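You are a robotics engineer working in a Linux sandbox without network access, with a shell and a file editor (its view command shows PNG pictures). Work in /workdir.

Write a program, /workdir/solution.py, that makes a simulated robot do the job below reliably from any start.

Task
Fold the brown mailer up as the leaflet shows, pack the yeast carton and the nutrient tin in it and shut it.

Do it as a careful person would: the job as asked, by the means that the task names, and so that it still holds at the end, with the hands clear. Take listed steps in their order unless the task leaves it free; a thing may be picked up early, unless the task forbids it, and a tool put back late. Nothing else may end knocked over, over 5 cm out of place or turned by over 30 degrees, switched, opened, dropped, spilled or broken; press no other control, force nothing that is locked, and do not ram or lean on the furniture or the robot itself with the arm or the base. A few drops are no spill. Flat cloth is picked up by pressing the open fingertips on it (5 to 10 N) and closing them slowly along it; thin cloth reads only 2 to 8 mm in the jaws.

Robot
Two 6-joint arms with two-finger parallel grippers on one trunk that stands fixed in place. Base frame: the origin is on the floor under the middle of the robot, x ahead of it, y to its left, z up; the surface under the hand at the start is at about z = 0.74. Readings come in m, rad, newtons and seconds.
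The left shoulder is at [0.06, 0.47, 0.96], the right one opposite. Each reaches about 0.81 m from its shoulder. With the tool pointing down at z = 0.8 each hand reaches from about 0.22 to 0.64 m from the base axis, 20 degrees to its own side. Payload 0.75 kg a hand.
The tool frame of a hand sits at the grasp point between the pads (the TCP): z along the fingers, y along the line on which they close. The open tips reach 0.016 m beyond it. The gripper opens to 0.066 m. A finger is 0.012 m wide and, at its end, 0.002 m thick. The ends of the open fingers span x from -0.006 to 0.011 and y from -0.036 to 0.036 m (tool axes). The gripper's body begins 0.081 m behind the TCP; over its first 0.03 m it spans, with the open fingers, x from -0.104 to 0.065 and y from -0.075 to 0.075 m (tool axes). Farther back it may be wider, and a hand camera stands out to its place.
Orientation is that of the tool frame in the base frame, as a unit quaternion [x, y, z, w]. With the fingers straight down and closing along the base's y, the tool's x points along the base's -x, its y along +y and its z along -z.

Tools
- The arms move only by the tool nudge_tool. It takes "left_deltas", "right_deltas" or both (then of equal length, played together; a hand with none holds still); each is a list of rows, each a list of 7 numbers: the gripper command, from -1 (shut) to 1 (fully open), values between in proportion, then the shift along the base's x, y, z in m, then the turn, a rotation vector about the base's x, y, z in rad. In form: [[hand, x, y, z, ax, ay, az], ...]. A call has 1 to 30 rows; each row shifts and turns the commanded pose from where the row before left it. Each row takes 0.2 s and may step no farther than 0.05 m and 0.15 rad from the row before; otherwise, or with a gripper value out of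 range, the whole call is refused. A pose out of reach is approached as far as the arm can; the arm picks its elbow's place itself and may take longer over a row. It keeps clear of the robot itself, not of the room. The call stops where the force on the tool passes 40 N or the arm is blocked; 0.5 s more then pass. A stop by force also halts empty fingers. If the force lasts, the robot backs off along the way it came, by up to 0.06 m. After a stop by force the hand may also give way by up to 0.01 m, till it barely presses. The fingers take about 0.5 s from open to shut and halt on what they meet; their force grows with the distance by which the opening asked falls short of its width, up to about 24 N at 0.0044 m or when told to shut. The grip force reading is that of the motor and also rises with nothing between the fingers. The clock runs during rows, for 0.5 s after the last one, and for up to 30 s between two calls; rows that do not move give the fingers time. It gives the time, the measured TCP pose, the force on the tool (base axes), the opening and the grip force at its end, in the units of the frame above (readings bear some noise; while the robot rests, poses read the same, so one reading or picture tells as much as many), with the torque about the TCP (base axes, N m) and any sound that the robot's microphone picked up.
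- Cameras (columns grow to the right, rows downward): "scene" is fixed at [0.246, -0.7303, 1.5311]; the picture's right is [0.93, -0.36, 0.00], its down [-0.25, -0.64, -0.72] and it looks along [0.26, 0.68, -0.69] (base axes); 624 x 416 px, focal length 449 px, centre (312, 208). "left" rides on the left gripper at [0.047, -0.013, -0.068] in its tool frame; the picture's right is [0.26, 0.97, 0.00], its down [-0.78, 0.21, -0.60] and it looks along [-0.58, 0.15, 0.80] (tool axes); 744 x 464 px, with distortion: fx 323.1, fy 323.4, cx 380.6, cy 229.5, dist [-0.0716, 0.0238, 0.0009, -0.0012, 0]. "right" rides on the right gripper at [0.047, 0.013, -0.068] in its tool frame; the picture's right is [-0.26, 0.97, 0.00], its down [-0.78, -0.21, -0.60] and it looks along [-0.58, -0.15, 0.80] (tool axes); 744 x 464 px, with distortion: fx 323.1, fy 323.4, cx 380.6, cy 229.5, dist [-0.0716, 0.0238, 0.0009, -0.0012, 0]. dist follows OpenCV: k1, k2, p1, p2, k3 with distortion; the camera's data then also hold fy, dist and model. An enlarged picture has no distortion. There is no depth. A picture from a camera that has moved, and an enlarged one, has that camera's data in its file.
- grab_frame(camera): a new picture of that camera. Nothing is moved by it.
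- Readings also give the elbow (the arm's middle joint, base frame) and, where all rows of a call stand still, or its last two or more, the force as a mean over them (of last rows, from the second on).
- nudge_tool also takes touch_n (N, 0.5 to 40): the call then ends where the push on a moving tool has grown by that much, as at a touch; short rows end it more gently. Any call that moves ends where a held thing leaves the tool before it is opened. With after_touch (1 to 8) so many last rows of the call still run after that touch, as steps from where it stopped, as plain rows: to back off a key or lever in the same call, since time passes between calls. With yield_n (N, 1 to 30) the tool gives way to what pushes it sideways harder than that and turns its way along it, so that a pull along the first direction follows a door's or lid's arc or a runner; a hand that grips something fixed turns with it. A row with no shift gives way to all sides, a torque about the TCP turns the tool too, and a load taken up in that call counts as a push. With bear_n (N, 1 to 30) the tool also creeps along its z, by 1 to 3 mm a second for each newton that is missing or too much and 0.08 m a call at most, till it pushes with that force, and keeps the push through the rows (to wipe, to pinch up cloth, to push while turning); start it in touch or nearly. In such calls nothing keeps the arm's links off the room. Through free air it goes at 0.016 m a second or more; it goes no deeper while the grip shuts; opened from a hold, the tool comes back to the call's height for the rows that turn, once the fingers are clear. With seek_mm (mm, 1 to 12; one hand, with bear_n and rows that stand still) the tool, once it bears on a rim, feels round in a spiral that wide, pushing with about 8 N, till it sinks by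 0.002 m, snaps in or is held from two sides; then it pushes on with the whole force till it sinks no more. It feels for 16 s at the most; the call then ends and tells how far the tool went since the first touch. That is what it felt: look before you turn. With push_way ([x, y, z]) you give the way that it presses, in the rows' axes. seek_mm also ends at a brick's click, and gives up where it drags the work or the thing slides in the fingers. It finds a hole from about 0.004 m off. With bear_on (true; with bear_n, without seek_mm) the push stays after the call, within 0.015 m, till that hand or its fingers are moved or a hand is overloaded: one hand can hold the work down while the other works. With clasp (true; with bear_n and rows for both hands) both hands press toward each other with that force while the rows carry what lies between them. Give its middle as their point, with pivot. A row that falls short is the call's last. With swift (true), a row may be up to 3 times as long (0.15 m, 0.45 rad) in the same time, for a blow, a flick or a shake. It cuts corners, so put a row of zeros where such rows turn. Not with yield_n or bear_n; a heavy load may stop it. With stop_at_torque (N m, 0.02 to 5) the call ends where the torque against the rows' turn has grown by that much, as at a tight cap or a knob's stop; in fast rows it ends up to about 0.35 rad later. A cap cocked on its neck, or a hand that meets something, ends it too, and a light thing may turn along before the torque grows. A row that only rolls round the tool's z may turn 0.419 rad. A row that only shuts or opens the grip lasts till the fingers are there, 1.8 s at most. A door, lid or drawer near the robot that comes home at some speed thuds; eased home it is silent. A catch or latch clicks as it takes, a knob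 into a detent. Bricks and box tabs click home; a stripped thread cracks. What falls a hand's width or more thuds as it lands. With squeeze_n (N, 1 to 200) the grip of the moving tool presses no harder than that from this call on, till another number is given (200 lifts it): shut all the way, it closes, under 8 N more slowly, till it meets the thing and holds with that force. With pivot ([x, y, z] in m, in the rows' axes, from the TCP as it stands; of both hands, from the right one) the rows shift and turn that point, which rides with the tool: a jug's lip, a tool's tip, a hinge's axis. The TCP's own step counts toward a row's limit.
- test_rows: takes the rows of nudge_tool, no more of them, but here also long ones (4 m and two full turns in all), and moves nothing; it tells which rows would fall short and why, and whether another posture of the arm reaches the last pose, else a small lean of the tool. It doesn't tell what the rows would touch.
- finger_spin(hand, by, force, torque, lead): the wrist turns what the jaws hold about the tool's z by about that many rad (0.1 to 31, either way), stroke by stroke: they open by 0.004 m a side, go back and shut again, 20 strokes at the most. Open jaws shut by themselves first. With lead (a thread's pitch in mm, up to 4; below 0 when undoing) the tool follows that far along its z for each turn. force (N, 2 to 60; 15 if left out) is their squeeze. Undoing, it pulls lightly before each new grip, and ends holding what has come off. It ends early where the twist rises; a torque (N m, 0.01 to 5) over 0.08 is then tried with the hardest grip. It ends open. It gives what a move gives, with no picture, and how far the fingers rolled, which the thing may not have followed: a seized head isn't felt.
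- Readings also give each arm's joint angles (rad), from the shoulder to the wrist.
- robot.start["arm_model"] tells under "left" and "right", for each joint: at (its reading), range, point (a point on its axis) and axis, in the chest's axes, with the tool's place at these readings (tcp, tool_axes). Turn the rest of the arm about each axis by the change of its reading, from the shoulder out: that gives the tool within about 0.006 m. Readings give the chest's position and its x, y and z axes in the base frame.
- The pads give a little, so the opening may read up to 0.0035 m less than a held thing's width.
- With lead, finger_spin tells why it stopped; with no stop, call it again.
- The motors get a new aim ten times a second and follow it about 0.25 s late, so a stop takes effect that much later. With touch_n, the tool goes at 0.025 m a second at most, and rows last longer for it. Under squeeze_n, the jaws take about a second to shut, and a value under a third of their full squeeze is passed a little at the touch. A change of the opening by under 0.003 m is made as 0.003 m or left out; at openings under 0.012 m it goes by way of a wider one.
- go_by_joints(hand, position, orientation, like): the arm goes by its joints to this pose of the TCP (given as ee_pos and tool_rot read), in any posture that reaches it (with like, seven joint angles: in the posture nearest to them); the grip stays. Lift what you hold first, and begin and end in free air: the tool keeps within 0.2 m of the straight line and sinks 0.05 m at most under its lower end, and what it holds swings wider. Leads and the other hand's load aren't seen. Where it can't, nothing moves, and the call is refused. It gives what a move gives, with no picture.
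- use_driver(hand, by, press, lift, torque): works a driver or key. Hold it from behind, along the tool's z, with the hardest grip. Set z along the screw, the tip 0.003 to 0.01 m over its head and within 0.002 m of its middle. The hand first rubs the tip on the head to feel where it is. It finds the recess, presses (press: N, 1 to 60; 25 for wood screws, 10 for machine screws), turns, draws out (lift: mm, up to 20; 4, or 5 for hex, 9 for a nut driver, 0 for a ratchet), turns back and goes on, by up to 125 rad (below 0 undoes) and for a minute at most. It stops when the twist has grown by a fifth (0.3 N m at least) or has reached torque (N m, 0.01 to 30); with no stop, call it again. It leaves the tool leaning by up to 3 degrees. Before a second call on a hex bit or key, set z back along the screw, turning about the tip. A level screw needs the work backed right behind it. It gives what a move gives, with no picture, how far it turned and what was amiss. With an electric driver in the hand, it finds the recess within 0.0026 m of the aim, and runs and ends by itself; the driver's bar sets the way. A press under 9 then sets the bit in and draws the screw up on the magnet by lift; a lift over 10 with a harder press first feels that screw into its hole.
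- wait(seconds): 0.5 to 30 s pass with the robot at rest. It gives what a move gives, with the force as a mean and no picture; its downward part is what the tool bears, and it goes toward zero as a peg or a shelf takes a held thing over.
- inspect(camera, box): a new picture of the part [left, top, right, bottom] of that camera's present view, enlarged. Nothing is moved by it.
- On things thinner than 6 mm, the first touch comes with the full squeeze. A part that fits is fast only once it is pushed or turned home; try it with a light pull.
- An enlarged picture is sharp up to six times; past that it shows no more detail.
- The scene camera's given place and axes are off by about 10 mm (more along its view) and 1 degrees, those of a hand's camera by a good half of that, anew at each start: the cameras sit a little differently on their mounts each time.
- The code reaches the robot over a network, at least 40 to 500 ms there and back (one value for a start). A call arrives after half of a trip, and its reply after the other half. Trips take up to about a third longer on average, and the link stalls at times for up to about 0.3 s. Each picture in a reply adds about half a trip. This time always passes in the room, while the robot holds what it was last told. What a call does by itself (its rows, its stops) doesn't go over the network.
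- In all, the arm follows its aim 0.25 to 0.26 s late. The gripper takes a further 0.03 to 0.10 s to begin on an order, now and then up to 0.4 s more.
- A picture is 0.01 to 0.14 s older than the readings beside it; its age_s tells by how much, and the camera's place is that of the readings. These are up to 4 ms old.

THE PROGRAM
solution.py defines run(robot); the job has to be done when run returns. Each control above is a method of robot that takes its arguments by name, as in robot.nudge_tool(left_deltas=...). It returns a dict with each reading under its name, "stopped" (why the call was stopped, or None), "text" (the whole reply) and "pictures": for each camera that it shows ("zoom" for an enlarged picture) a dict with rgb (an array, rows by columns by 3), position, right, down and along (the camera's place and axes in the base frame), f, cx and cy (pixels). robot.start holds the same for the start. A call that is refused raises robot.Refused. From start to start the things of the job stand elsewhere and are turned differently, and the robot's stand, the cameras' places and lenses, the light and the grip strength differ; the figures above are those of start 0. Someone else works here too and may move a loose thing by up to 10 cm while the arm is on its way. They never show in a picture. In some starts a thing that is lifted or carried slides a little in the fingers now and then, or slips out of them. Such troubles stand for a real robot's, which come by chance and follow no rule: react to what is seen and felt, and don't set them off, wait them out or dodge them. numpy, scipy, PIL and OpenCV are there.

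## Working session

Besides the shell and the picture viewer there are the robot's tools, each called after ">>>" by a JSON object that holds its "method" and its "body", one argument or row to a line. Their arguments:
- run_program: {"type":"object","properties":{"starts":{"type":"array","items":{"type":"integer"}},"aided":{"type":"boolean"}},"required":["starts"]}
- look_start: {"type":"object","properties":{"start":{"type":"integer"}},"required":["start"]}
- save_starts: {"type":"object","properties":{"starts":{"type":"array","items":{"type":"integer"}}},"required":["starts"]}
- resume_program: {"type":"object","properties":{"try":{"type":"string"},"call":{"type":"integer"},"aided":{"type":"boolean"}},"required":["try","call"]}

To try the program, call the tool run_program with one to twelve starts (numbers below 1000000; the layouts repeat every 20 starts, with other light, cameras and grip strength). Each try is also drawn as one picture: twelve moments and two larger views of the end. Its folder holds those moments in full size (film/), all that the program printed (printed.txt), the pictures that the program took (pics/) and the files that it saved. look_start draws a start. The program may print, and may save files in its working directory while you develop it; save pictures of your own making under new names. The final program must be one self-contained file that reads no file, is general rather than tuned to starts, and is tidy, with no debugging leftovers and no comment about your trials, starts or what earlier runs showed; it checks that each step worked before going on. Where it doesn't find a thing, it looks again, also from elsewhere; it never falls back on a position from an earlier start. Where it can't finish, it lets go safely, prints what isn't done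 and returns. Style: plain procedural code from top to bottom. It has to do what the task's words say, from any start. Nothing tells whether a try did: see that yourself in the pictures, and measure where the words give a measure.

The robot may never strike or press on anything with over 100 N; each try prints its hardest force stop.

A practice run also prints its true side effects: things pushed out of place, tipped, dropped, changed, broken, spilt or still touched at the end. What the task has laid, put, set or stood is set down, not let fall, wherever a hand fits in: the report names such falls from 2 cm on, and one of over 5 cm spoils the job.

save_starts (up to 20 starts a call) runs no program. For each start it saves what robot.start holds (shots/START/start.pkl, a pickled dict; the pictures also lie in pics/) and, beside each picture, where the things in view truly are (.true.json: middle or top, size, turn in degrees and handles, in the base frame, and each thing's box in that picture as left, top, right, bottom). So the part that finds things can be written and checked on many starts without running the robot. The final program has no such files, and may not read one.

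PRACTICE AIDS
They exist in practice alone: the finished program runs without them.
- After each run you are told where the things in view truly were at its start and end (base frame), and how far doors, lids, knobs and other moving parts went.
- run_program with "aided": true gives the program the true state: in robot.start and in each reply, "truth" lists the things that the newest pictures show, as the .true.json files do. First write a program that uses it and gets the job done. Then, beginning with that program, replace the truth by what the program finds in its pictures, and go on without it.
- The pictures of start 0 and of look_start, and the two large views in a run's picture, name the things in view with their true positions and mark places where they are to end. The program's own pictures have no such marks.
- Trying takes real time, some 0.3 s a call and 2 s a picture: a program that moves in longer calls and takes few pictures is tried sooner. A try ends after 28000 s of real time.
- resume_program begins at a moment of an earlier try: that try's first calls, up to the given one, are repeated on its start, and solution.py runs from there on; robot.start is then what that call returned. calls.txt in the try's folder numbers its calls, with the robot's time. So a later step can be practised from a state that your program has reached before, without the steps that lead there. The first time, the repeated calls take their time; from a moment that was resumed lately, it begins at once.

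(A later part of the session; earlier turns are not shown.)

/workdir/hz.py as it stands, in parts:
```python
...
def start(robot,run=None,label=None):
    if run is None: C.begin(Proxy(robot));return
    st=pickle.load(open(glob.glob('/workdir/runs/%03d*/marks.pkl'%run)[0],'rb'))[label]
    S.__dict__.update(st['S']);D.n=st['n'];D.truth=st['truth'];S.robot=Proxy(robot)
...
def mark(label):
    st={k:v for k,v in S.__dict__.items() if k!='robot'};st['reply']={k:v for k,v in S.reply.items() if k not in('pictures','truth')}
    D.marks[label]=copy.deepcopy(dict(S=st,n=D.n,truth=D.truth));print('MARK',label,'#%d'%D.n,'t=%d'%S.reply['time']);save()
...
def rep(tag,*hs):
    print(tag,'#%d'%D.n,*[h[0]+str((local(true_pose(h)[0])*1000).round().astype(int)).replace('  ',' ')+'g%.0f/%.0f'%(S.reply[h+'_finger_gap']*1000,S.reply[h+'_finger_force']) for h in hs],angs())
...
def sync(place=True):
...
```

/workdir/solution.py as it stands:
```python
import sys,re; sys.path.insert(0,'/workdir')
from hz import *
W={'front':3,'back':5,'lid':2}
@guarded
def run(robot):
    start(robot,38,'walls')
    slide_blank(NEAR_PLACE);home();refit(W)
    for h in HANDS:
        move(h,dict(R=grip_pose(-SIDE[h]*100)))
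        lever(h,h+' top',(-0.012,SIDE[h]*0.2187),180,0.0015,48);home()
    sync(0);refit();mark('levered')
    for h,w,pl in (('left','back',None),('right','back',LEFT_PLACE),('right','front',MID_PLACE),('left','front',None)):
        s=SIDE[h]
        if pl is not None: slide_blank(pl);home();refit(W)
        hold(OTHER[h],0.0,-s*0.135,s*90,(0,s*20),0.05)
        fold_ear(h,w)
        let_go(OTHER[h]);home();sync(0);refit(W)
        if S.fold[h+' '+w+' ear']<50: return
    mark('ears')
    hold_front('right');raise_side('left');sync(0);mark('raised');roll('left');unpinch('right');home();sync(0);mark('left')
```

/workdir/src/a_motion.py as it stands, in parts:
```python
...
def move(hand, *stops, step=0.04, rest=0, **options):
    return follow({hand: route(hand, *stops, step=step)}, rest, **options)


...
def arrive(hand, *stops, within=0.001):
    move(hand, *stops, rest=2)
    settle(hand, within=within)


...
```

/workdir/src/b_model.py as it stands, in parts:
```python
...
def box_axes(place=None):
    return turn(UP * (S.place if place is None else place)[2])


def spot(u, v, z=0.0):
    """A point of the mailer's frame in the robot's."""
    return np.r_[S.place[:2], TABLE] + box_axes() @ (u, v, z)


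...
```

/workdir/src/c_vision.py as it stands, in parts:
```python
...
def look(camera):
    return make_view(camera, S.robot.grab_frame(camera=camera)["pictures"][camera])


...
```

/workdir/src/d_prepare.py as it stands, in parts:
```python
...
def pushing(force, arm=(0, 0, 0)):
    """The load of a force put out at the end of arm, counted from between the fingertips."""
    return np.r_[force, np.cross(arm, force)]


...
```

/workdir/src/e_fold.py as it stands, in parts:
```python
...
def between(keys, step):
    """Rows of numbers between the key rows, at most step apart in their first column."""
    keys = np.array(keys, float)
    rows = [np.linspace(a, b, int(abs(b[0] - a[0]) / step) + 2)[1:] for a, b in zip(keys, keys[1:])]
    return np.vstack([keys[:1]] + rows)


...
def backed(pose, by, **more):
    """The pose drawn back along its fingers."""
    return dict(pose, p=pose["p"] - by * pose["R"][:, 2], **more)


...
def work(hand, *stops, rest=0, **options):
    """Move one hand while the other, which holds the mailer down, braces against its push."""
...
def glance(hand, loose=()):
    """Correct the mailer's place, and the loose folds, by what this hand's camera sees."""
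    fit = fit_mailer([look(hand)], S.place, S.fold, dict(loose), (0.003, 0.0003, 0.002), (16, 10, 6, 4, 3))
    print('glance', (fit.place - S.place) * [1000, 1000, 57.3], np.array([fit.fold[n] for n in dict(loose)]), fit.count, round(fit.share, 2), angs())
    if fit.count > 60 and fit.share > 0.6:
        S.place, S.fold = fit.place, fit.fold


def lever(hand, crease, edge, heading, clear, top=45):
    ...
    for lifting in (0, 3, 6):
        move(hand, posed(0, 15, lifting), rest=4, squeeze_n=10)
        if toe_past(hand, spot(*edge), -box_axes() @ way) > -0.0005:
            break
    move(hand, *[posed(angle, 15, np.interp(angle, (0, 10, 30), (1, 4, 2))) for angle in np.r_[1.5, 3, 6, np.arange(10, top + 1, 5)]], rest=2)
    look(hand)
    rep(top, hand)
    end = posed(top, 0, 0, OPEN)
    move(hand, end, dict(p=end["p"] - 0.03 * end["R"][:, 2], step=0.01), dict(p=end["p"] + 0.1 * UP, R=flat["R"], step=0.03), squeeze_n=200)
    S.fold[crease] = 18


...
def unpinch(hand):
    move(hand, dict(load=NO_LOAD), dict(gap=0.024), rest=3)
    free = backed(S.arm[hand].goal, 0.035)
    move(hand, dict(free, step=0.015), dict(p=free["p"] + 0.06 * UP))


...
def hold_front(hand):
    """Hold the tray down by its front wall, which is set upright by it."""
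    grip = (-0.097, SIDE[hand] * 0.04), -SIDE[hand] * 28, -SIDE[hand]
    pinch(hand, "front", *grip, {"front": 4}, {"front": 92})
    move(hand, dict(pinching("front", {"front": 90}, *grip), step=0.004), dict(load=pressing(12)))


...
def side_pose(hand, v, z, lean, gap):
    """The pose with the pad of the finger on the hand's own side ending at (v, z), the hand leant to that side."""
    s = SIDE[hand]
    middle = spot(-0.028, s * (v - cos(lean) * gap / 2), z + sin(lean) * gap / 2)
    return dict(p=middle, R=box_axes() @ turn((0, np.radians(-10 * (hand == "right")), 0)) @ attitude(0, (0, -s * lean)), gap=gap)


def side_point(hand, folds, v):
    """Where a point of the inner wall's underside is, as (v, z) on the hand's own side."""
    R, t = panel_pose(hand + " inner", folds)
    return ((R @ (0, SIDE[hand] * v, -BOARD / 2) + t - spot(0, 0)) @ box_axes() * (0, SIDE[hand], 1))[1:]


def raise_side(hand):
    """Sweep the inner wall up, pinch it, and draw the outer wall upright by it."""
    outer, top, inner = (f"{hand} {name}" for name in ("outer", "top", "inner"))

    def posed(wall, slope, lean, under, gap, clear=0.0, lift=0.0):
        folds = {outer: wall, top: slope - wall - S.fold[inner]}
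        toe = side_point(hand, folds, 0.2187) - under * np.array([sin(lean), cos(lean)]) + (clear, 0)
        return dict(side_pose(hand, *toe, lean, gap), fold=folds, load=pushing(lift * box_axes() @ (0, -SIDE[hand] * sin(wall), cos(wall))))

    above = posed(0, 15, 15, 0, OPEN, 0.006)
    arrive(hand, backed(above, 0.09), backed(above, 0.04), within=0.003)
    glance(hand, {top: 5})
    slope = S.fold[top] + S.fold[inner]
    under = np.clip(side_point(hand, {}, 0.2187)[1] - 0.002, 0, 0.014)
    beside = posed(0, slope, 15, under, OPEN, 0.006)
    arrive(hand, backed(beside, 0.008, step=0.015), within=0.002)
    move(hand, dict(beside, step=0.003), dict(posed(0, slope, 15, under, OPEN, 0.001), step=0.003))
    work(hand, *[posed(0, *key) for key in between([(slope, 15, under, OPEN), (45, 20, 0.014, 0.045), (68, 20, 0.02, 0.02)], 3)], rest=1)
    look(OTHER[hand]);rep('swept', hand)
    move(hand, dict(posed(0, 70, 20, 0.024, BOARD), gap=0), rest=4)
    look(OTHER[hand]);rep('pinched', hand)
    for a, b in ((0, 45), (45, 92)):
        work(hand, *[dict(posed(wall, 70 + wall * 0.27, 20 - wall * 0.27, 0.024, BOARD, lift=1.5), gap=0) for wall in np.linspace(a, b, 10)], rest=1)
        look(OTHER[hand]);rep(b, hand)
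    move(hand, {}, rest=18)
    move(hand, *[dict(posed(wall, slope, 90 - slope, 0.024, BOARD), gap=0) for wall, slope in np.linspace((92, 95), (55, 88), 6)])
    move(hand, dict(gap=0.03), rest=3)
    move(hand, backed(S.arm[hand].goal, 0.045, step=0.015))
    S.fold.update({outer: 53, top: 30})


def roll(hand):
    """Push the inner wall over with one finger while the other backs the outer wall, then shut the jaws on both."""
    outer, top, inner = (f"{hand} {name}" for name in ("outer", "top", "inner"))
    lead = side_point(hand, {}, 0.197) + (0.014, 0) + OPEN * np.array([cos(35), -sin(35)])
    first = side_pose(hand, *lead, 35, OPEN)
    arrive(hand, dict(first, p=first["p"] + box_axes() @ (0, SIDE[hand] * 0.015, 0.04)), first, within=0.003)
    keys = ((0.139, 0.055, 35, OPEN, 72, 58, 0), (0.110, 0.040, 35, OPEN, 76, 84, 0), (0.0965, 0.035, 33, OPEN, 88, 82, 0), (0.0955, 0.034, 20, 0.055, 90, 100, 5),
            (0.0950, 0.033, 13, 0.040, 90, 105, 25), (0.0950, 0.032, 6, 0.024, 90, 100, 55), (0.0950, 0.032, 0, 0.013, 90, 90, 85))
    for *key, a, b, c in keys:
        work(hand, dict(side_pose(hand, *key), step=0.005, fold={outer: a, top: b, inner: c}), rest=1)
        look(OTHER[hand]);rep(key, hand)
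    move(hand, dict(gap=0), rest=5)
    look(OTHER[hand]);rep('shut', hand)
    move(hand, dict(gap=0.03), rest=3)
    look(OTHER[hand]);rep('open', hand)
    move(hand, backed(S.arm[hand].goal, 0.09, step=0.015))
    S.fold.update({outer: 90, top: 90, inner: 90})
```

```bash
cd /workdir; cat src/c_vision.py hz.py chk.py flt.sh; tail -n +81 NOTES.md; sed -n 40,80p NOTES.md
```

```text
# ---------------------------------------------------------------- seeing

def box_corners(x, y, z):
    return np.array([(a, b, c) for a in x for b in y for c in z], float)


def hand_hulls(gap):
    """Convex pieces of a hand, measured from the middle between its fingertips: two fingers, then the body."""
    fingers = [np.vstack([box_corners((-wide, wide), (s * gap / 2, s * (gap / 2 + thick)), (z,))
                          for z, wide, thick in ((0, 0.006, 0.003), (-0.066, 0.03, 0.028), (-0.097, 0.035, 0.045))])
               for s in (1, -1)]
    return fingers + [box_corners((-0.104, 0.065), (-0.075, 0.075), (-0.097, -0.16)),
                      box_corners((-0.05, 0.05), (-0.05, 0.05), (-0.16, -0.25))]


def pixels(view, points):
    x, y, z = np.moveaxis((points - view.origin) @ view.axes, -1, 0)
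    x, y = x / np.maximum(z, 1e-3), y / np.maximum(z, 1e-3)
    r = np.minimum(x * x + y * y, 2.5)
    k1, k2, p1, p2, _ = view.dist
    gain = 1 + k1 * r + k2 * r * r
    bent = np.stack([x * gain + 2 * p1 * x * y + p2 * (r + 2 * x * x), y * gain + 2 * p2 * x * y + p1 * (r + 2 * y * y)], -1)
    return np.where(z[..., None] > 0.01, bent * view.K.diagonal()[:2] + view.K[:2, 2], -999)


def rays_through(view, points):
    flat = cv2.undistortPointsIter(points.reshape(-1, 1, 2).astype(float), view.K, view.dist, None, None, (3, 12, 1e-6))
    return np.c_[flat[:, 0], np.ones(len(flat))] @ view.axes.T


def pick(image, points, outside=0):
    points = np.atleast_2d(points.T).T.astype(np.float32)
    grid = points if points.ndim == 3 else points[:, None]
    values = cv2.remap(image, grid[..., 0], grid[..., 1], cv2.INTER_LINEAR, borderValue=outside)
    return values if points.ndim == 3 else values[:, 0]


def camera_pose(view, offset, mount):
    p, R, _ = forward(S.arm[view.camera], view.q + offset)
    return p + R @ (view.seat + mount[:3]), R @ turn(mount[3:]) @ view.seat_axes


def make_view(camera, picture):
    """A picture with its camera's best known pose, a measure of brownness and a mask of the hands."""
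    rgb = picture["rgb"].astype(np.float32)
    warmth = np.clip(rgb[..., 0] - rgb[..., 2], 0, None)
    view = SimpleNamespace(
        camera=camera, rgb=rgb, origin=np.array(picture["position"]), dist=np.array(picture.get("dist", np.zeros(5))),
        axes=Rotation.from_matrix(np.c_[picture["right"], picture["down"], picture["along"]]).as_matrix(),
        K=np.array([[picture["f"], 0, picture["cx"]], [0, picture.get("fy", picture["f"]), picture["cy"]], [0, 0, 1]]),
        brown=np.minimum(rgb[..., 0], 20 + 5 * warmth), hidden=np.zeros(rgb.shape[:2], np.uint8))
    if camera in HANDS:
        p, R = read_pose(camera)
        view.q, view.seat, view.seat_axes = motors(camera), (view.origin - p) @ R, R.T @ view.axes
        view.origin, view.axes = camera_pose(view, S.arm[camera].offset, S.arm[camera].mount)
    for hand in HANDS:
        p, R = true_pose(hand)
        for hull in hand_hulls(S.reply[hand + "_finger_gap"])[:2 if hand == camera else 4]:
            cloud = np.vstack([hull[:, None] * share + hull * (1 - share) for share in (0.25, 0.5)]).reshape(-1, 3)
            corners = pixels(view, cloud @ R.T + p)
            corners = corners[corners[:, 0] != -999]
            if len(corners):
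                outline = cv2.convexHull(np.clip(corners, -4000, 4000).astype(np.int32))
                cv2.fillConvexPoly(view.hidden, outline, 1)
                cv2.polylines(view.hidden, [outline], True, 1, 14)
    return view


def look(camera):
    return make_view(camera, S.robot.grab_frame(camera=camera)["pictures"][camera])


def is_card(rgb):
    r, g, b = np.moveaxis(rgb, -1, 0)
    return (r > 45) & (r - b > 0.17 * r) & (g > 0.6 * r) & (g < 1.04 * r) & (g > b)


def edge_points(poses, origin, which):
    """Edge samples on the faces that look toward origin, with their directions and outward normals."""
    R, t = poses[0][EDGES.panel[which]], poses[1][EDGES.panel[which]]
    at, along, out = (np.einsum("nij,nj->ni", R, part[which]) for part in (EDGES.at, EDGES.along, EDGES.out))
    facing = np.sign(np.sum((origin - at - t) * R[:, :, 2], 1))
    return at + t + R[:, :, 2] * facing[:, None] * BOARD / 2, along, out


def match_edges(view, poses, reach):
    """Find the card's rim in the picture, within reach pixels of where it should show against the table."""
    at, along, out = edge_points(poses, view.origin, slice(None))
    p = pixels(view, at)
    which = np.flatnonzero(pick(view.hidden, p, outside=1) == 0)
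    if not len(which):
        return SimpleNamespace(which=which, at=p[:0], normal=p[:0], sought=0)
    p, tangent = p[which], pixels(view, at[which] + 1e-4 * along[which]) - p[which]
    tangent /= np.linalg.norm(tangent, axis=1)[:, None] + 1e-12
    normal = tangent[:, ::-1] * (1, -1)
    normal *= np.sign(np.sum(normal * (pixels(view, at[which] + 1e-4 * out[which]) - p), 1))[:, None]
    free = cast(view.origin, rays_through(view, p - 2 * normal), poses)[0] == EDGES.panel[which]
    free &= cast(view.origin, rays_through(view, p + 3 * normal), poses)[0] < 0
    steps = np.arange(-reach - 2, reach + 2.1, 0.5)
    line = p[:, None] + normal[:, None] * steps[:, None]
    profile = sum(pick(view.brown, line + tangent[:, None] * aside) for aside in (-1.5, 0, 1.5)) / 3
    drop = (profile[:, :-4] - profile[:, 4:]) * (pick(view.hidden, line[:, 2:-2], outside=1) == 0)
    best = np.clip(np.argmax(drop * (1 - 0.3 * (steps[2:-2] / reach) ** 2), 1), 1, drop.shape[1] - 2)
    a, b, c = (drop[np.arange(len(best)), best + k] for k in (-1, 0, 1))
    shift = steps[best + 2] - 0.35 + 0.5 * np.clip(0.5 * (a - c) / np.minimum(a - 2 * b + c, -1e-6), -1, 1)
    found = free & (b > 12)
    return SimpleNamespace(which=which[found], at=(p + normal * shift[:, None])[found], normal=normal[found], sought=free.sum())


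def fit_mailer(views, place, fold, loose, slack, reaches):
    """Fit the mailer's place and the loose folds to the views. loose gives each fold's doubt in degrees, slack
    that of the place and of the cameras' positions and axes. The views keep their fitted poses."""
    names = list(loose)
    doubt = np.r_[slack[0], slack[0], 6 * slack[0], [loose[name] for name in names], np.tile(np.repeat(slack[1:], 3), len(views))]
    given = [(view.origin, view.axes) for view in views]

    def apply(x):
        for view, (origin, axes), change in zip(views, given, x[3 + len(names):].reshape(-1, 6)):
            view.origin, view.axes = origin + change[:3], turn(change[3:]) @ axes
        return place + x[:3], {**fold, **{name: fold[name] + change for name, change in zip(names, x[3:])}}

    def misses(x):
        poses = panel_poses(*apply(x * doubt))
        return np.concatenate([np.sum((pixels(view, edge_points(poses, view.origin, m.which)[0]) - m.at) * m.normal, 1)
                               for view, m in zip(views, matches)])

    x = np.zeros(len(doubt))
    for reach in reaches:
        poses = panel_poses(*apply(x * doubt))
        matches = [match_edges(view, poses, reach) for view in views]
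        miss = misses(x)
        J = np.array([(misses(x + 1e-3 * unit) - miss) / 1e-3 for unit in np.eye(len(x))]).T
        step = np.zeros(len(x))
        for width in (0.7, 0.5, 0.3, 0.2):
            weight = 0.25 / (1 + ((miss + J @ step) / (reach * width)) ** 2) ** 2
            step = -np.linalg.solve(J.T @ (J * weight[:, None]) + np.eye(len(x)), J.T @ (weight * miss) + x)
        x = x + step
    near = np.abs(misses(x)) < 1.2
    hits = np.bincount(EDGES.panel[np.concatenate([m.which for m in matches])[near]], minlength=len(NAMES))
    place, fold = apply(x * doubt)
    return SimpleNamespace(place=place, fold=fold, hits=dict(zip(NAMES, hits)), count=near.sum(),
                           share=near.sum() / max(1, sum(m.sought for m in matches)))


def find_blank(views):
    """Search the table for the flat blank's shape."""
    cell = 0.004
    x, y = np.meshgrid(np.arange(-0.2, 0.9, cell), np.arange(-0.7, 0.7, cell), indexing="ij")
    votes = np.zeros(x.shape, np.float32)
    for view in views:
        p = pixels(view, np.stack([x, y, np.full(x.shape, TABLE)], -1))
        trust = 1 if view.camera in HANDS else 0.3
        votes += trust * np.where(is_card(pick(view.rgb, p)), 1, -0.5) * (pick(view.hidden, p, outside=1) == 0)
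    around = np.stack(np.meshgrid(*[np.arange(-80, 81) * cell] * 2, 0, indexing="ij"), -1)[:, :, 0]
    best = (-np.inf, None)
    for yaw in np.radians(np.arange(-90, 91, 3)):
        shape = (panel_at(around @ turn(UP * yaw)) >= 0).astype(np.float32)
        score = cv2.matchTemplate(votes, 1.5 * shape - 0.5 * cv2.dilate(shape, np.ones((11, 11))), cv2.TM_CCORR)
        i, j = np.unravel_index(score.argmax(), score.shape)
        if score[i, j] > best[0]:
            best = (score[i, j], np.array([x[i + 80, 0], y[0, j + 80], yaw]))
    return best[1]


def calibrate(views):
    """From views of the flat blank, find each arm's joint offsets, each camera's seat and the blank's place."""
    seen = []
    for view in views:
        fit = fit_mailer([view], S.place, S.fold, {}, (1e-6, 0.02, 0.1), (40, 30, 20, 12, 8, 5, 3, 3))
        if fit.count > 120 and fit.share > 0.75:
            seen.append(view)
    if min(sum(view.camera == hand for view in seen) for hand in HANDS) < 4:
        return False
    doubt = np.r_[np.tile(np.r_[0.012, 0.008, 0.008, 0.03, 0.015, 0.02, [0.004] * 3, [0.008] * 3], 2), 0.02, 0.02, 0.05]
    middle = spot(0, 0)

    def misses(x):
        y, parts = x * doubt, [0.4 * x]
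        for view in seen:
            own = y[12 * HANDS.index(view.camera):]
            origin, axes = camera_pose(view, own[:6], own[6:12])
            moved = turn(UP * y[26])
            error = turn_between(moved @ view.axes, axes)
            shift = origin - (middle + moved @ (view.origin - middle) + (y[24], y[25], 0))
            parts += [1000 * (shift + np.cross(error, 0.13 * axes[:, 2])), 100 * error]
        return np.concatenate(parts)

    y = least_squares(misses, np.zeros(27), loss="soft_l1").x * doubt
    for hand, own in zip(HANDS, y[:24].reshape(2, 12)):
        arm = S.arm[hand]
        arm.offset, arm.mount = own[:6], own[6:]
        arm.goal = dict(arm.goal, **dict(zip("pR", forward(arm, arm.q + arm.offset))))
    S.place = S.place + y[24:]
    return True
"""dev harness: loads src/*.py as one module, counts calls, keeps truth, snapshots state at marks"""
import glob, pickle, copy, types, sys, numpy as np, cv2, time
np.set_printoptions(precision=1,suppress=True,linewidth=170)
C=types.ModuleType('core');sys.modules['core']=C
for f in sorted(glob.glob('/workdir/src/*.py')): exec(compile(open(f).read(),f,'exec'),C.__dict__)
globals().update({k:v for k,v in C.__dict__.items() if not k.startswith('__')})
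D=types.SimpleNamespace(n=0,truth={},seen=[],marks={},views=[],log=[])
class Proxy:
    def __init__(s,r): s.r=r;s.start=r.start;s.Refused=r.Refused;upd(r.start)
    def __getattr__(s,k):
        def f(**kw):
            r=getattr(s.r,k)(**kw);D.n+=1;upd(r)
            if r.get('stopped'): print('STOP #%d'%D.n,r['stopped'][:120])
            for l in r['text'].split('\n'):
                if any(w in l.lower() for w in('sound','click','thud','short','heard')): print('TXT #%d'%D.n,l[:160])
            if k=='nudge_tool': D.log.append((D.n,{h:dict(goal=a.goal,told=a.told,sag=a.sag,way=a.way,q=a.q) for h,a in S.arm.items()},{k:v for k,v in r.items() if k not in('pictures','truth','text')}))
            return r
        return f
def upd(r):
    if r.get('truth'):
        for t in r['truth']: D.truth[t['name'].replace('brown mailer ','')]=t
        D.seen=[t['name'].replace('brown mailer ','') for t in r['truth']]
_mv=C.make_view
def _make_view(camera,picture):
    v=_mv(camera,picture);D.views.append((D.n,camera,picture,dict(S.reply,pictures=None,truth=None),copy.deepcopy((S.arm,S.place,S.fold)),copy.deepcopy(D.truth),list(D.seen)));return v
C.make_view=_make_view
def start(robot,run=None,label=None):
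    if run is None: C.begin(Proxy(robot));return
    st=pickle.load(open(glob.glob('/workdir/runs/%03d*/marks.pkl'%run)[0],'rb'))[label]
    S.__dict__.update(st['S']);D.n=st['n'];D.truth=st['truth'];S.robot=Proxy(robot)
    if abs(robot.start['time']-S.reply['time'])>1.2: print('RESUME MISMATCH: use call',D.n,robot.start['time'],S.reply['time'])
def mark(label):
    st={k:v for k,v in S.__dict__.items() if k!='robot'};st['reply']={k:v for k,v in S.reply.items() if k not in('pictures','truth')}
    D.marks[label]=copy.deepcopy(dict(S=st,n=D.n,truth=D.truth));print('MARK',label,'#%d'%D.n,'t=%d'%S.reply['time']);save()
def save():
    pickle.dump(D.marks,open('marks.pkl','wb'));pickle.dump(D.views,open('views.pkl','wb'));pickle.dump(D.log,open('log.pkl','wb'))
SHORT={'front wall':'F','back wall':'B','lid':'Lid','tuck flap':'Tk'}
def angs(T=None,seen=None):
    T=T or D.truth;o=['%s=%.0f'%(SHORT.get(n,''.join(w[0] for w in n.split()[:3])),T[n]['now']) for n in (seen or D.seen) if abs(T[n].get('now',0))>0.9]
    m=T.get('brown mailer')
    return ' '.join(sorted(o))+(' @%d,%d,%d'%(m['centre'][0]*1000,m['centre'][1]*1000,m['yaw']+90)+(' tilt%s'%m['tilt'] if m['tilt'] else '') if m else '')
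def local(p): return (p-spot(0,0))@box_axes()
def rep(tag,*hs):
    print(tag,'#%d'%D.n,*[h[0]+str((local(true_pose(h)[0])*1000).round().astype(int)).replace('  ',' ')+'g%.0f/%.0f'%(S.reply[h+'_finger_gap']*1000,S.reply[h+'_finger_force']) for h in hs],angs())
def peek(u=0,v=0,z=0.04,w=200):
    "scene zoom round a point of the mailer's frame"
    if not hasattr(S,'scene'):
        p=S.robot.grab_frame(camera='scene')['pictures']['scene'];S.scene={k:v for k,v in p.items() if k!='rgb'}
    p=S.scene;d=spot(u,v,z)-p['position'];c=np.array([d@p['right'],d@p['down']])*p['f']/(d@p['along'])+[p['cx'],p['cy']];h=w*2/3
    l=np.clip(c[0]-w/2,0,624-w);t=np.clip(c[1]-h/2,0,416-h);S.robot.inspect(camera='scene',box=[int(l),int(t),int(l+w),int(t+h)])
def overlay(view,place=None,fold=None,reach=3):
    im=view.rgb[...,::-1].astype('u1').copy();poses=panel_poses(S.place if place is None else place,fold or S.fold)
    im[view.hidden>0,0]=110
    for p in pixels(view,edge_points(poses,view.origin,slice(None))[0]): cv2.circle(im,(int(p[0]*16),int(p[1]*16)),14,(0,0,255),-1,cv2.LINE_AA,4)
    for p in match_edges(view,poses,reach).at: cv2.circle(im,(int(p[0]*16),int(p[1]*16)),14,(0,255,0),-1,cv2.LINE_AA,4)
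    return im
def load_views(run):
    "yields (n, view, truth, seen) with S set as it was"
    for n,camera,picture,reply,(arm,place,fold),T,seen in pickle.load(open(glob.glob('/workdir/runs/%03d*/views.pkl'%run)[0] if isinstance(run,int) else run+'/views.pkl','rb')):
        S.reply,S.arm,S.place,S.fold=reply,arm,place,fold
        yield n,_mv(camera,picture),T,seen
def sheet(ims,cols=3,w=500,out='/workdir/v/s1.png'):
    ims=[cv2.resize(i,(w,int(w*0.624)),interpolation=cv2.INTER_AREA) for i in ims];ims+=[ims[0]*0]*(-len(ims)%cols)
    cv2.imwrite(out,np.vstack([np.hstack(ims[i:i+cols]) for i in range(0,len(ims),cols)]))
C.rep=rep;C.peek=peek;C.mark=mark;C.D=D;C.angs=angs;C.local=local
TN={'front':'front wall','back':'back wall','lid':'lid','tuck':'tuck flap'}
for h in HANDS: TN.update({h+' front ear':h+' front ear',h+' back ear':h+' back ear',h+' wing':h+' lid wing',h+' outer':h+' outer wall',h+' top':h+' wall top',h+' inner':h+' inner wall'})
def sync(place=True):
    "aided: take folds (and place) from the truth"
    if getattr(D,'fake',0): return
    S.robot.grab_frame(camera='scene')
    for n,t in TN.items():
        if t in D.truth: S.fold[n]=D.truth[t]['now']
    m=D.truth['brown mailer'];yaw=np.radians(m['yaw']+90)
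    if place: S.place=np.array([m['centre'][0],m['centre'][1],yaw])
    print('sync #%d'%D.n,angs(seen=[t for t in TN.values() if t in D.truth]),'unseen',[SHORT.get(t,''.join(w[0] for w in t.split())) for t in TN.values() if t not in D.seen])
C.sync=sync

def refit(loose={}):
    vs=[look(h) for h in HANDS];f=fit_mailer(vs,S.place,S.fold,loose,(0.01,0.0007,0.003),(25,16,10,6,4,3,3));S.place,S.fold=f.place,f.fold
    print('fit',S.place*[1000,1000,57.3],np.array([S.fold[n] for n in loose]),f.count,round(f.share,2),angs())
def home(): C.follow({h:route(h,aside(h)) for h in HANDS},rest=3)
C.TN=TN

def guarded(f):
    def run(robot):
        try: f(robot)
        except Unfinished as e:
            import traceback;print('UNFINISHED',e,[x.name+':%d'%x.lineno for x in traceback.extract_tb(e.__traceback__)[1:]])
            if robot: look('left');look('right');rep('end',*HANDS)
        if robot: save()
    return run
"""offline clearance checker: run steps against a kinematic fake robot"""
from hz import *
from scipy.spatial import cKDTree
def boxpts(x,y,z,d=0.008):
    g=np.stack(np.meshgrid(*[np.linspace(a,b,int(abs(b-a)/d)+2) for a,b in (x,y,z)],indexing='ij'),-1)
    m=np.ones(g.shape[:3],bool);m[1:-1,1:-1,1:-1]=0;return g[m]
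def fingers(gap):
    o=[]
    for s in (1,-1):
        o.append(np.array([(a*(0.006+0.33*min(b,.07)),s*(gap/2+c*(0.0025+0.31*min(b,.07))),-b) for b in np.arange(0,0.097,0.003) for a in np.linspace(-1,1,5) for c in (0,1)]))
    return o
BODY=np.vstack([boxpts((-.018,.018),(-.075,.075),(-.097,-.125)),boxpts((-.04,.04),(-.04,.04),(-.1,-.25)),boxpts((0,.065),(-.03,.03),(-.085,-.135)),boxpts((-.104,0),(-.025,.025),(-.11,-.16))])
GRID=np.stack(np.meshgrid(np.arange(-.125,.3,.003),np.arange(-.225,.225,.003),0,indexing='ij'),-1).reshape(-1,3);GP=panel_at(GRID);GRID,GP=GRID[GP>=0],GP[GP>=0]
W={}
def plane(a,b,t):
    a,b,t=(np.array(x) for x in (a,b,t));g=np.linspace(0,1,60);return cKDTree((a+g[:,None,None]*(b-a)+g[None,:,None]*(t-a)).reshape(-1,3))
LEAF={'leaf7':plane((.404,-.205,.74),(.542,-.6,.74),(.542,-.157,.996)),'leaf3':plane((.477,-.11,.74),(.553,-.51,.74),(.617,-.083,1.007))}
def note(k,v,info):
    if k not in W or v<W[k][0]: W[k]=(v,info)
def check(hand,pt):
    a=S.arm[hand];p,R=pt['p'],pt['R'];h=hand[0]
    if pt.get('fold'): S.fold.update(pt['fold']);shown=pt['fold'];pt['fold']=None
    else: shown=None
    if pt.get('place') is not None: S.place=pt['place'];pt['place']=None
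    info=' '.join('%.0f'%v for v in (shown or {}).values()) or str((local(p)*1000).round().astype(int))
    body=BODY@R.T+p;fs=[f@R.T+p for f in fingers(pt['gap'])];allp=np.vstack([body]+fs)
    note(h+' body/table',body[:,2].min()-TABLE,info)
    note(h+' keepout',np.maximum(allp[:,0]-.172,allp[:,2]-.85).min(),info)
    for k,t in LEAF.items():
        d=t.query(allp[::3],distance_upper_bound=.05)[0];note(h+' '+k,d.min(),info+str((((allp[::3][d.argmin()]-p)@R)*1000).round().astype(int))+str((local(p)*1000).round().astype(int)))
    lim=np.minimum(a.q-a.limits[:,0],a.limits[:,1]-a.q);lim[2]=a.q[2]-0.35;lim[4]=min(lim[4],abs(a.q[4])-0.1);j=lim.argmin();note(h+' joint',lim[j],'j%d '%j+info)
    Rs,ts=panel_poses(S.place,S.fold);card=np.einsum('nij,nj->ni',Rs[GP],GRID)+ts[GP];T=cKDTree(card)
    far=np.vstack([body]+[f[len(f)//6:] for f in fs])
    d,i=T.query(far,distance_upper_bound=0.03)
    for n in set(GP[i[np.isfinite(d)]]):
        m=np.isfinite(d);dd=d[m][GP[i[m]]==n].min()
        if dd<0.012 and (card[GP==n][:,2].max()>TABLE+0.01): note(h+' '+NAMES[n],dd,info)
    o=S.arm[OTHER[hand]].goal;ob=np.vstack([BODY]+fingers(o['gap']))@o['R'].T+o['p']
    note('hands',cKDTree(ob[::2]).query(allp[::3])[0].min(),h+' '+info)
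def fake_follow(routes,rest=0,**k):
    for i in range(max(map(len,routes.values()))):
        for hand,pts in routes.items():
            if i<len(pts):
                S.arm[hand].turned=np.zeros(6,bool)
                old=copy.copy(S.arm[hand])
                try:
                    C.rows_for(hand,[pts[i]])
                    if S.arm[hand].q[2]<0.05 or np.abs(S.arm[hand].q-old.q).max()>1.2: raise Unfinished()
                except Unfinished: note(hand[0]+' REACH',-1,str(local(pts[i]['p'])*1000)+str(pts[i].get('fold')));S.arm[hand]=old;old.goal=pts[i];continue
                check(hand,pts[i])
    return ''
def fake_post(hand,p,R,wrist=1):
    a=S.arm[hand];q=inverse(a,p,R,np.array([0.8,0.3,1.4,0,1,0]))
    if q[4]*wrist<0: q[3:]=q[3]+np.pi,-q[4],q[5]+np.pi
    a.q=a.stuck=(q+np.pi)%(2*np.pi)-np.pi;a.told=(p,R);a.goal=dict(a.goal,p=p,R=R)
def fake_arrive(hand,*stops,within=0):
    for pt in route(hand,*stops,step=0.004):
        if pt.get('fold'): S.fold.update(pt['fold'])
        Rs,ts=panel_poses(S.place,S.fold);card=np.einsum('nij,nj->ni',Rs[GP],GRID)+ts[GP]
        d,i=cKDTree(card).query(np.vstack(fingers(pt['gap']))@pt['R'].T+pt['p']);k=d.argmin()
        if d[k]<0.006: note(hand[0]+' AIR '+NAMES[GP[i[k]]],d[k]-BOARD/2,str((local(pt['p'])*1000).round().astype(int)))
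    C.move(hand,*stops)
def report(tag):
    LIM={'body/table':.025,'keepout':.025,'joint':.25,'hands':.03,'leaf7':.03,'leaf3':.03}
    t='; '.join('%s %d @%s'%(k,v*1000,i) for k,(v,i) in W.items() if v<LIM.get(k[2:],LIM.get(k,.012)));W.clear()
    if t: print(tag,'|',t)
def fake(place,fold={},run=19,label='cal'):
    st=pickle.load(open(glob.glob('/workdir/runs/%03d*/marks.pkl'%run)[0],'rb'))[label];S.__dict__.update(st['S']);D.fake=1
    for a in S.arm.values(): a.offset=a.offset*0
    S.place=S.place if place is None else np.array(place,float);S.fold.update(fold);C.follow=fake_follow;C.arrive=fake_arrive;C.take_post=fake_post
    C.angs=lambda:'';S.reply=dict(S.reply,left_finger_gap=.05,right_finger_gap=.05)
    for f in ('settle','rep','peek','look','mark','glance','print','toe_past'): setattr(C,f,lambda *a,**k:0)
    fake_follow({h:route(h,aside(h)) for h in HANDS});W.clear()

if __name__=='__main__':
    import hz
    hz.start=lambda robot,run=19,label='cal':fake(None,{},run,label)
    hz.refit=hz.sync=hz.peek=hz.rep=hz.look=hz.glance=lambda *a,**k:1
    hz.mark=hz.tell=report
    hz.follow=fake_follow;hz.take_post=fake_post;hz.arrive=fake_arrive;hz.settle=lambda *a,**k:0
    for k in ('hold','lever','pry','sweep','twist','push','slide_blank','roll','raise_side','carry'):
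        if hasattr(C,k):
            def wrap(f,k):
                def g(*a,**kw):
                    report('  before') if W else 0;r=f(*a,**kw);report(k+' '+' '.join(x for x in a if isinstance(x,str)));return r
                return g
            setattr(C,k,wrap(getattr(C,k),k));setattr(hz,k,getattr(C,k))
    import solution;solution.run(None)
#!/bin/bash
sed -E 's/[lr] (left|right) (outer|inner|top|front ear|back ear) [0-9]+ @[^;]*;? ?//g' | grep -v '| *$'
```

View /workdir/start0/pics/000_scene.png

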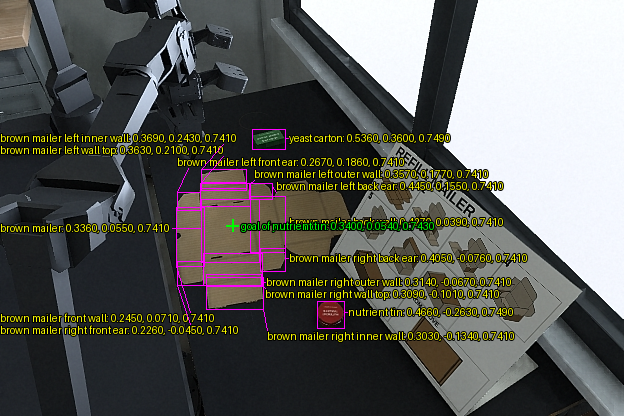

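```bash
cd /workdir; sed -i 's/0.0015,48)/0.0015,45)/' solution.py; timeout 550 python3 chk.py | ./flt.sh
```

```text
lever right right top | r joint 75 @j1 45
push left left back ear | hands 24 @l 150; l left wing 2 @54
push right right back ear | r leaf7 21 @-1[  40  -40 -218][  93 -136   14]; r leaf3 29 @-1[  18  -75 -125][  93 -136   14]; 
push right right back ear | r joint 224 @j1 150; 
twist right right front ear | r joint 227 @j5 [ -67 -132   39]; r front 3 @150
twist left left front ear | l front 3 @150
  before | r front 0 @90
raise_side left | r front 0 @[-62 -40  37]
roll left | r front 0 @[-62 -40  37]; l left wing 4 @90 100 5; l lid 6 @90 90 85; l tuck 9 @90 100 55; 
left | r front 0 @[-62 -40  37]
```

>>> {"method": "resume_program", "body": {
  "try": "038_start0",
  "call": 186,
  "aided": true
}}

```text
start 0: the program ran to its end; ended at 375 s after 19 calls; force stops 0; side effects: refill left inner is still touched; picture: runs/041_start0/film.png
truly, at the start (base frame, m): brown mailer middle [0.336, 0.055, 0.741], turned -100.0 degrees; yeast carton middle [0.536, 0.36, 0.749], turned -179.0 degrees; brown mailer inside top [0.34, 0.054, 0.743], turned -100.0 degrees; nutrient tin middle [0.466, -0.263, 0.749], turned 156.0 degrees; brown mailer left outer wall middle [0.357, 0.177, 0.741], turned to 0.0 degrees (shut 90.0, open 0.0); brown mailer left front ear middle [0.267, 0.186, 0.741], turned to -0.0 degrees (shut 90.0, open 0.0); brown mailer left wall top middle [0.363, 0.21, 0.741], turned to 0.0 degrees (shut 90.0, open 0.0); brown mailer left inner wall middle [0.369, 0.243, 0.741], turned to 0.0 degrees (shut 90.0, open 0.0); brown mailer front wall middle [0.245, 0.071, 0.741], turned to 0.0 degrees (shut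 90.0, open 0.0); brown mailer left back ear middle [0.445, 0.155, 0.741], turned to 0.0 degrees (shut 90.0, open 0.0); brown mailer right outer wall middle [0.314, -0.067, 0.741], turned to 0.0 degrees (shut 90.0, open 0.0); brown mailer right front ear middle [0.226, -0.045, 0.741], turned to -0.0 degrees (shut 90.0, open 0.0); brown mailer right wall top middle [0.309, -0.101, 0.741], turned to 0.0 degrees (shut 90.0, open 0.0); brown mailer right inner wall middle [0.303, -0.134, 0.741], turned to 0.0 degrees (shut 90.0, open 0.0); brown mailer back wall middle [0.427, 0.039, 0.741], turned to -0.0 degrees (shut 90.0, open 0.0); brown mailer right back ear middle [0.405, -0.076, 0.741], turned to 0.0 degrees (shut 90.0, open 0.0)
truly, at the end (base frame, m): brown mailer middle [0.339, 0.068, 0.742], turned -91.0 degrees; yeast carton middle [0.536, 0.36, 0.749], turned -179.0 degrees; brown mailer inside top [0.343, 0.068, 0.743], turned -91.0 degrees; nutrient tin middle [0.466, -0.263, 0.749], turned 156.0 degrees; brown mailer left inner wall middle [0.34, 0.25, 0.763], turned to 44.1 degrees (shut 90.0, open 0.0); brown mailer left wall top middle [0.34, 0.226, 0.742], turned to 1.0 degrees (shut 90.0, open 0.0); brown mailer left outer wall middle [0.34, 0.192, 0.741], turned to -0.0 degrees (shut 90.0, open 0.0); brown mailer left front ear middle [0.273, 0.186, 0.77], turned to -3.0 degrees (shut 90.0, open 0.0); brown mailer left back ear middle [0.409, 0.185, 0.77], turned to -0.9 degrees (shut 90.0, open 0.0); brown mailer left lid wing middle [0.423, 0.172, 0.861], turned to 1.5 degrees (shut 90.0, open 0.0); brown mailer front wall middle [0.274, 0.069, 0.772], turned to 83.3 degrees (shut 90.0, open 0.0); brown mailer back wall middle [0.408, 0.067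, 0.771], turned to 75.0 degrees (shut 90.0, open 0.0); brown mailer lid middle [0.422, 0.067, 0.86], turned to 8.8 degrees (shut 90.0, open 0.0); brown mailer right inner wall middle [0.337, -0.123, 0.742], turned to 0.1 degrees (shut 90.0, open 0.0); brown mailer right lid wing middle [0.421, -0.037, 0.861], turned to 0.0 degrees (shut 90.0, open 0.0); brown mailer right front ear middle [0.271, -0.049, 0.77], turned to -3.0 degrees (shut 90.0, open 0.0)
truly, parts that move: brown mailer left outer wall turns from 90 (shut) to 0 (open) degrees: 0 at the start, -0.1 to 0 on the way, -0 at the end; brown mailer left front ear turns from 90 (shut) to 0 (open) degrees: -0 at the start, -3 to -0 on the way, -3 at the end; brown mailer left wall top turns from 90 (shut) to 0 (open) degrees: 0 at the start, 0 to 4 on the way, 1 at the end; brown mailer left inner wall turns from 90 (shut) to 0 (open) degrees: 0 at the start, 0 to 44.1 on the way, 44.1 at the end; brown mailer front wall turns from 90 (shut) to 0 (open) degrees: 0 at the start, 0 to 83.6 on the way, 83.3 at the end; brown mailer left back ear turns from 90 (shut) to 0 (open) degrees: 0 at the start, -0.9 to 0 on the way, -0.9 at the end; brown mailer right outer wall turns from 90 (shut) to 0 (open) degrees: 0 at the start, 0 to 0 on the way, -0 at the end; brown mailer right front ear turns from 90 (shut) to 0 (open) degrees: -0 at the start, -3 to -0 on the way, -3 at the end
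fit [341.2  75.6  -0.8] [85.5 75.8  6.5] 514 0.8 lfe=-3 llw=2 rfe=-3 @338,73,-1
glance [-0.4  0.8 -0. ] [] 89 0.93 B=75 F=83 Lid=9 lfe=-3 llw=2 rfe=-3 @338,73,-1
toe [-11.6 219.7   7.8] past -1.0 g66.0/0
toe [-13.  219.8  -0.3] past -1.1 g65.3/0
toe [-13.1 218.9  -0.3] past -0.2 g64.4/10
45 #202 l[-13 178 23]g60/9 B=75 Lid=9 lfe=-3 liw=44 llw=2 lwt=4 rfe=-3 @338,72,-1
STOP #203 stopped in row 2 (left hand): the held thing left the tool; the commanded pose is now the measured one
UNFINISHED a hand was stopped on its way ['run:10', 'lever:102', 'move:178', 'follow:173']
end #205 l[-13 178 23]g54/3 r[ -55 -286 201]g66/0 B=75 Lid=9 lfe=-3 liw=44 llw=2 lwt=1 rfe=-3 @339,68,-1
```

```bash
cd /workdir
python3 - <<'E'
import re
s=open('src/e_fold.py').read()
a=s.index('def raise_side(hand):');b=s.index('def roll(hand):')
new='''def raise_side(hand):
    """Bite on the inner wall's tab and sweep the wall up, pinch it, and draw the outer wall upright by it."""
    outer, top, inner = (f"{hand} {name}" for name in ("outer", "top", "inner"))
    inward = box_axes() @ (0, -SIDE[hand], 0)

    def posed(wall, slope, lean, under, gap, clear=0.0, force=np.zeros(3)):
        bow = np.interp(slope - wall, (0, 32, 65), (0, 15, 10))
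        folds = {outer: wall, top: slope - wall - bow, inner: bow}
        toe = side_point(hand, folds, 0.2218) - under * np.array([sin(lean), cos(lean)]) + (clear, 0)
        return dict(side_pose(hand, *toe, lean, gap), fold=folds, load=pushing(force))

    beside = posed(0, 0, 12, 0, OPEN, 0.004)
    arrive(hand, backed(beside, 0.09), backed(beside, 0.04), within=0.003)
    glance(hand)
    beside = posed(0, 0, 12, 0, OPEN, 0.004)
    arrive(hand, backed(beside, 0.007, step=0.015), within=0.0015)
    move(hand, dict(beside, step=0.003), posed(0, 0, 12, 0, OPEN, 0.004, -4 * UP), rest=1)
    work(hand, dict(posed(0, 0, 12, 0, OPEN, 0.004, 4 * inward), gap=0.04), rest=8, squeeze_n=4)
    look(OTHER[hand]);rep('bite', hand)
    for keys in ([(0, 0, 12, 0, 0.058), (7, 28, 14, 0, 0.058)], [(7, 28, 14, 0, 0.058), (10, 45, 20, 0.006, 0.045)], [(10, 45, 20, 0.006, 0.045), (8, 68, 20, 0.02, 0.04)]):
        work(hand, *[dict(posed(*key[[1, 0, 2, 3, 4]], force=3 * inward + UP), gap=0.04, step=0.005) for key in between(np.array(keys)[:, [1, 0, 2, 3, 4]], 2)], rest=1)
        look(OTHER[hand]);rep('swept', hand)
    work(hand, *[posed(8, 70, 20, 0.026, gap) for gap in (0.04, 0.03, 0.02)], rest=1, squeeze_n=200)
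    move(hand, dict(posed(8, 70, 20, 0.026, BOARD), gap=0), rest=4)
    look(OTHER[hand]);rep('pinched', hand)
    for a, b in ((8, 45), (45, 92)):
        work(hand, *[dict(posed(wall, 68 + wall * 0.29, 22 - wall * 0.29, 0.026, BOARD, force=1.5 * (inward * sin(wall) + UP * cos(wall))), gap=0) for wall in np.linspace(a, b, 10)], rest=1)
        look(OTHER[hand]);rep(b, hand)
    move(hand, {}, rest=18)
    move(hand, *[dict(posed(wall, slope, 90 - slope, 0.026, BOARD), gap=0) for wall, slope in np.linspace((92, 95), (55, 88), 6)])
    move(hand, dict(gap=0.03), rest=3)
    move(hand, backed(S.arm[hand].goal, 0.045, step=0.015))
    S.fold.update({outer: 53, top: 30, inner: 2})


'''
s=s[:a]+new+s[b:]
s=s.replace("middle = spot(-0.028, s * (v","middle = spot(-0.032, s * (v")
s=s.replace("""    move(hand, end, dict(p=end["p"] - 0.03""","""    move(hand, dict(gap=OPEN), end, dict(p=end["p"] - 0.03""")
open('src/e_fold.py','w').write(s)
E
cat > solution.py <<'E'
import sys,re; sys.path.insert(0,'/workdir')
from hz import *
W={'front':3,'back':5,'lid':2}
@guarded
def run(robot):
    start(robot,40,'rightfront')
    hold_front('right');mark('held');raise_side('left');sync(0);mark('raised')
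    if S.fold['left outer']<35: return
    roll('left');unpinch('right');home();sync(0);mark('left')
E
timeout 550 python3 chk.py | ./flt.sh
```

```text
held | r front 0 @90; 
raise_side left | r front 0 @[-62 -40  37]; 
roll left | r front 0 @[-62 -40  37]; 
left | r front 0 @[-62 -40  37]
```

>>> {"method": "resume_program", "body": {
  "try": "040_start0",
  "call": 303,
  "aided": true
}}

```text
start 0: the program ran to its end; ended at 609 s after 29 calls; force stops 0; side effects: refill front is still touched; picture: runs/042_start0/film.png
truly, at the start (base frame, m): brown mailer middle [0.336, 0.055, 0.741], turned -100.0 degrees; yeast carton middle [0.536, 0.36, 0.749], turned -179.0 degrees; brown mailer inside top [0.34, 0.054, 0.743], turned -100.0 degrees; nutrient tin middle [0.466, -0.263, 0.749], turned 156.0 degrees; brown mailer left outer wall middle [0.357, 0.177, 0.741], turned to 0.0 degrees (shut 90.0, open 0.0); brown mailer left front ear middle [0.267, 0.186, 0.741], turned to -0.0 degrees (shut 90.0, open 0.0); brown mailer left wall top middle [0.363, 0.21, 0.741], turned to 0.0 degrees (shut 90.0, open 0.0); brown mailer left inner wall middle [0.369, 0.243, 0.741], turned to 0.0 degrees (shut 90.0, open 0.0); brown mailer front wall middle [0.245, 0.071, 0.741], turned to 0.0 degrees (shut 90.0, open 0.0); brown mailer left back ear middle [0.445, 0.155, 0.741], turned to 0.0 degrees (shut 90.0, open 0.0); brown mailer right outer wall middle [0.314, -0.067, 0.741], turned to 0.0 degrees (shut 90.0, open 0.0); brown mailer right front ear middle [0.226, -0.045, 0.741], turned to -0.0 degrees (shut 90.0, open 0.0); brown mailer right wall top middle [0.309, -0.101, 0.741], turned to 0.0 degrees (shut 90.0, open 0.0);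 brown mailer right inner wall middle [0.303, -0.134, 0.741], turned to 0.0 degrees (shut 90.0, open 0.0); brown mailer back wall middle [0.427, 0.039, 0.741], turned to -0.0 degrees (shut 90.0, open 0.0); brown mailer right back ear middle [0.405, -0.076, 0.741], turned to 0.0 degrees (shut 90.0, open 0.0)
truly, at the end (base frame, m): brown mailer middle [0.361, 0.065, 0.741], turned -88.0 degrees; yeast carton middle [0.536, 0.36, 0.749], turned -179.0 degrees; brown mailer inside top [0.365, 0.065, 0.743], turned -88.0 degrees; nutrient tin middle [0.466, -0.263, 0.749], turned 156.0 degrees; brown mailer front wall middle [0.299, 0.063, 0.772], turned to 89.2 degrees (shut 90.0, open 0.0); brown mailer right front ear middle [0.329, -0.027, 0.771], turned to 87.5 degrees (shut 90.0, open 0.0); brown mailer right outer wall middle [0.364, -0.059, 0.742], turned to 0.4 degrees (shut 90.0, open 0.0); brown mailer right back ear middle [0.409, -0.026, 0.778], turned to 85.0 degrees (shut 90.0, open 0.0); brown mailer left front ear middle [0.323, 0.156, 0.771], turned to 86.0 degrees (shut 90.0, open 0.0); brown mailer left inner wall middle [0.355, 0.243, 0.768], turned to 44.2 degrees (shut 90.0, open 0.0); brown mailer right wall top middle [0.366, -0.093, 0.742], turned to -0.0 degrees (shut 90.0, open 0.0); brown mailer left lid wing middle [0.452, 0.173, 0.859], turned to 0.8 degrees (shut 90.0, open 0.0); brown mailer back wall middle [0.433, 0.067, 0.77], turned to 69.8 degrees (shut 90.0, open 0.0); brown mailer left back ear middle [0.404, 0.159, 0.778], turned to 83.7 degrees (shut 90.0, open 0.0); brown mailer left wall top middle [0.356, 0.223, 0.742], turned to 11.2 degrees (shut 90.0, open 0.0); brown mailer left outer wall middle [0.357, 0.189, 0.741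], turned to -0.0 degrees (shut 90.0, open 0.0)
truly, parts that move: brown mailer left outer wall turns from 90 (shut) to 0 (open) degrees: 0 at the start, -1 to 3.8 on the way, -0 at the end; brown mailer left front ear turns from 90 (shut) to 0 (open) degrees: -0 at the start, -4.4 to 147.9 on the way, 86 at the end; brown mailer left wall top turns from 90 (shut) to 0 (open) degrees: 0 at the start, -0.2 to 29.2 on the way, 11.2 at the end; brown mailer left inner wall turns from 90 (shut) to 0 (open) degrees: 0 at the start, 0 to 84.9 on the way, 44.2 at the end; brown mailer front wall turns from 90 (shut) to 0 (open) degrees: 0 at the start, 0 to 91.5 on the way, 89.2 at the end; brown mailer left back ear turns from 90 (shut) to 0 (open) degrees: 0 at the start, -0.9 to 144.6 on the way, 83.7 at the end; brown mailer right outer wall turns from 90 (shut) to 0 (open) degrees: 0 at the start, -2.3 to 2.1 on the way, 0.4 at the end; brown mailer right front ear turns from 90 (shut) to 0 (open) degrees: -0 at the start, -3 to 150.3 on the way, 87.5 at the end
glance [ 0.9 -1.4 -0. ] [77.4] 52 0.9 B=70 F=80 Lid=9 lbe=84 lfe=86 rbe=85 rfe=88 @363,66,1
MARK held #308 t=567
glance [-1.5  3.2  1.5] [] 100 0.93 B=70 F=90 lbe=84 lfe=86 rbe=85 rfe=88 @361,68,2
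bite #314 l[-31 194  7]g64/5 B=70 F=89 lbe=84 lfe=86 rbe=85 rfe=88 @361,68,2
swept #316 l[-30 186 46]g48/3 B=70 F=89 lbe=84 lfe=86 liw=15 low=4 lwt=15 rbe=85 rfe=88 @361,67,2
swept #318 l[-30 179 62]g40/1 B=70 F=89 lbe=84 lfe=86 liw=16 low=4 lwt=29 rbe=85 rfe=88 @361,66,2
swept #320 l[-31 150 69]g39/0 B=70 F=89 lbe=84 lfe=86 liw=74 lwt=5 rbe=85 rfe=88 @361,65,2
pinched #323 l[-26 166 60]g0/17 B=70 F=89 lbe=84 lfe=86 liw=44 lwt=11 rbe=85 rfe=88 @361,65,2
45 #325 l[-32 143 86]g0/18 B=70 F=89 lbe=84 lfe=86 liw=44 lwt=11 rbe=85 rfe=88 @361,65,2
92 #327 l[-33 87 104]g0/18 B=70 F=89 lbe=84 lfe=86 liw=44 lwt=11 rbe=85 rfe=88 @361,65,2
sync #332 B=70 F=89 Lid=8 lbe=84 lfe=86 liw=44 lwt=11 rbe=85 rfe=88 @361,65,2 unseen ['Lid', 'Tk', 'rlw', 'riw']
MARK raised #332 t=609
```

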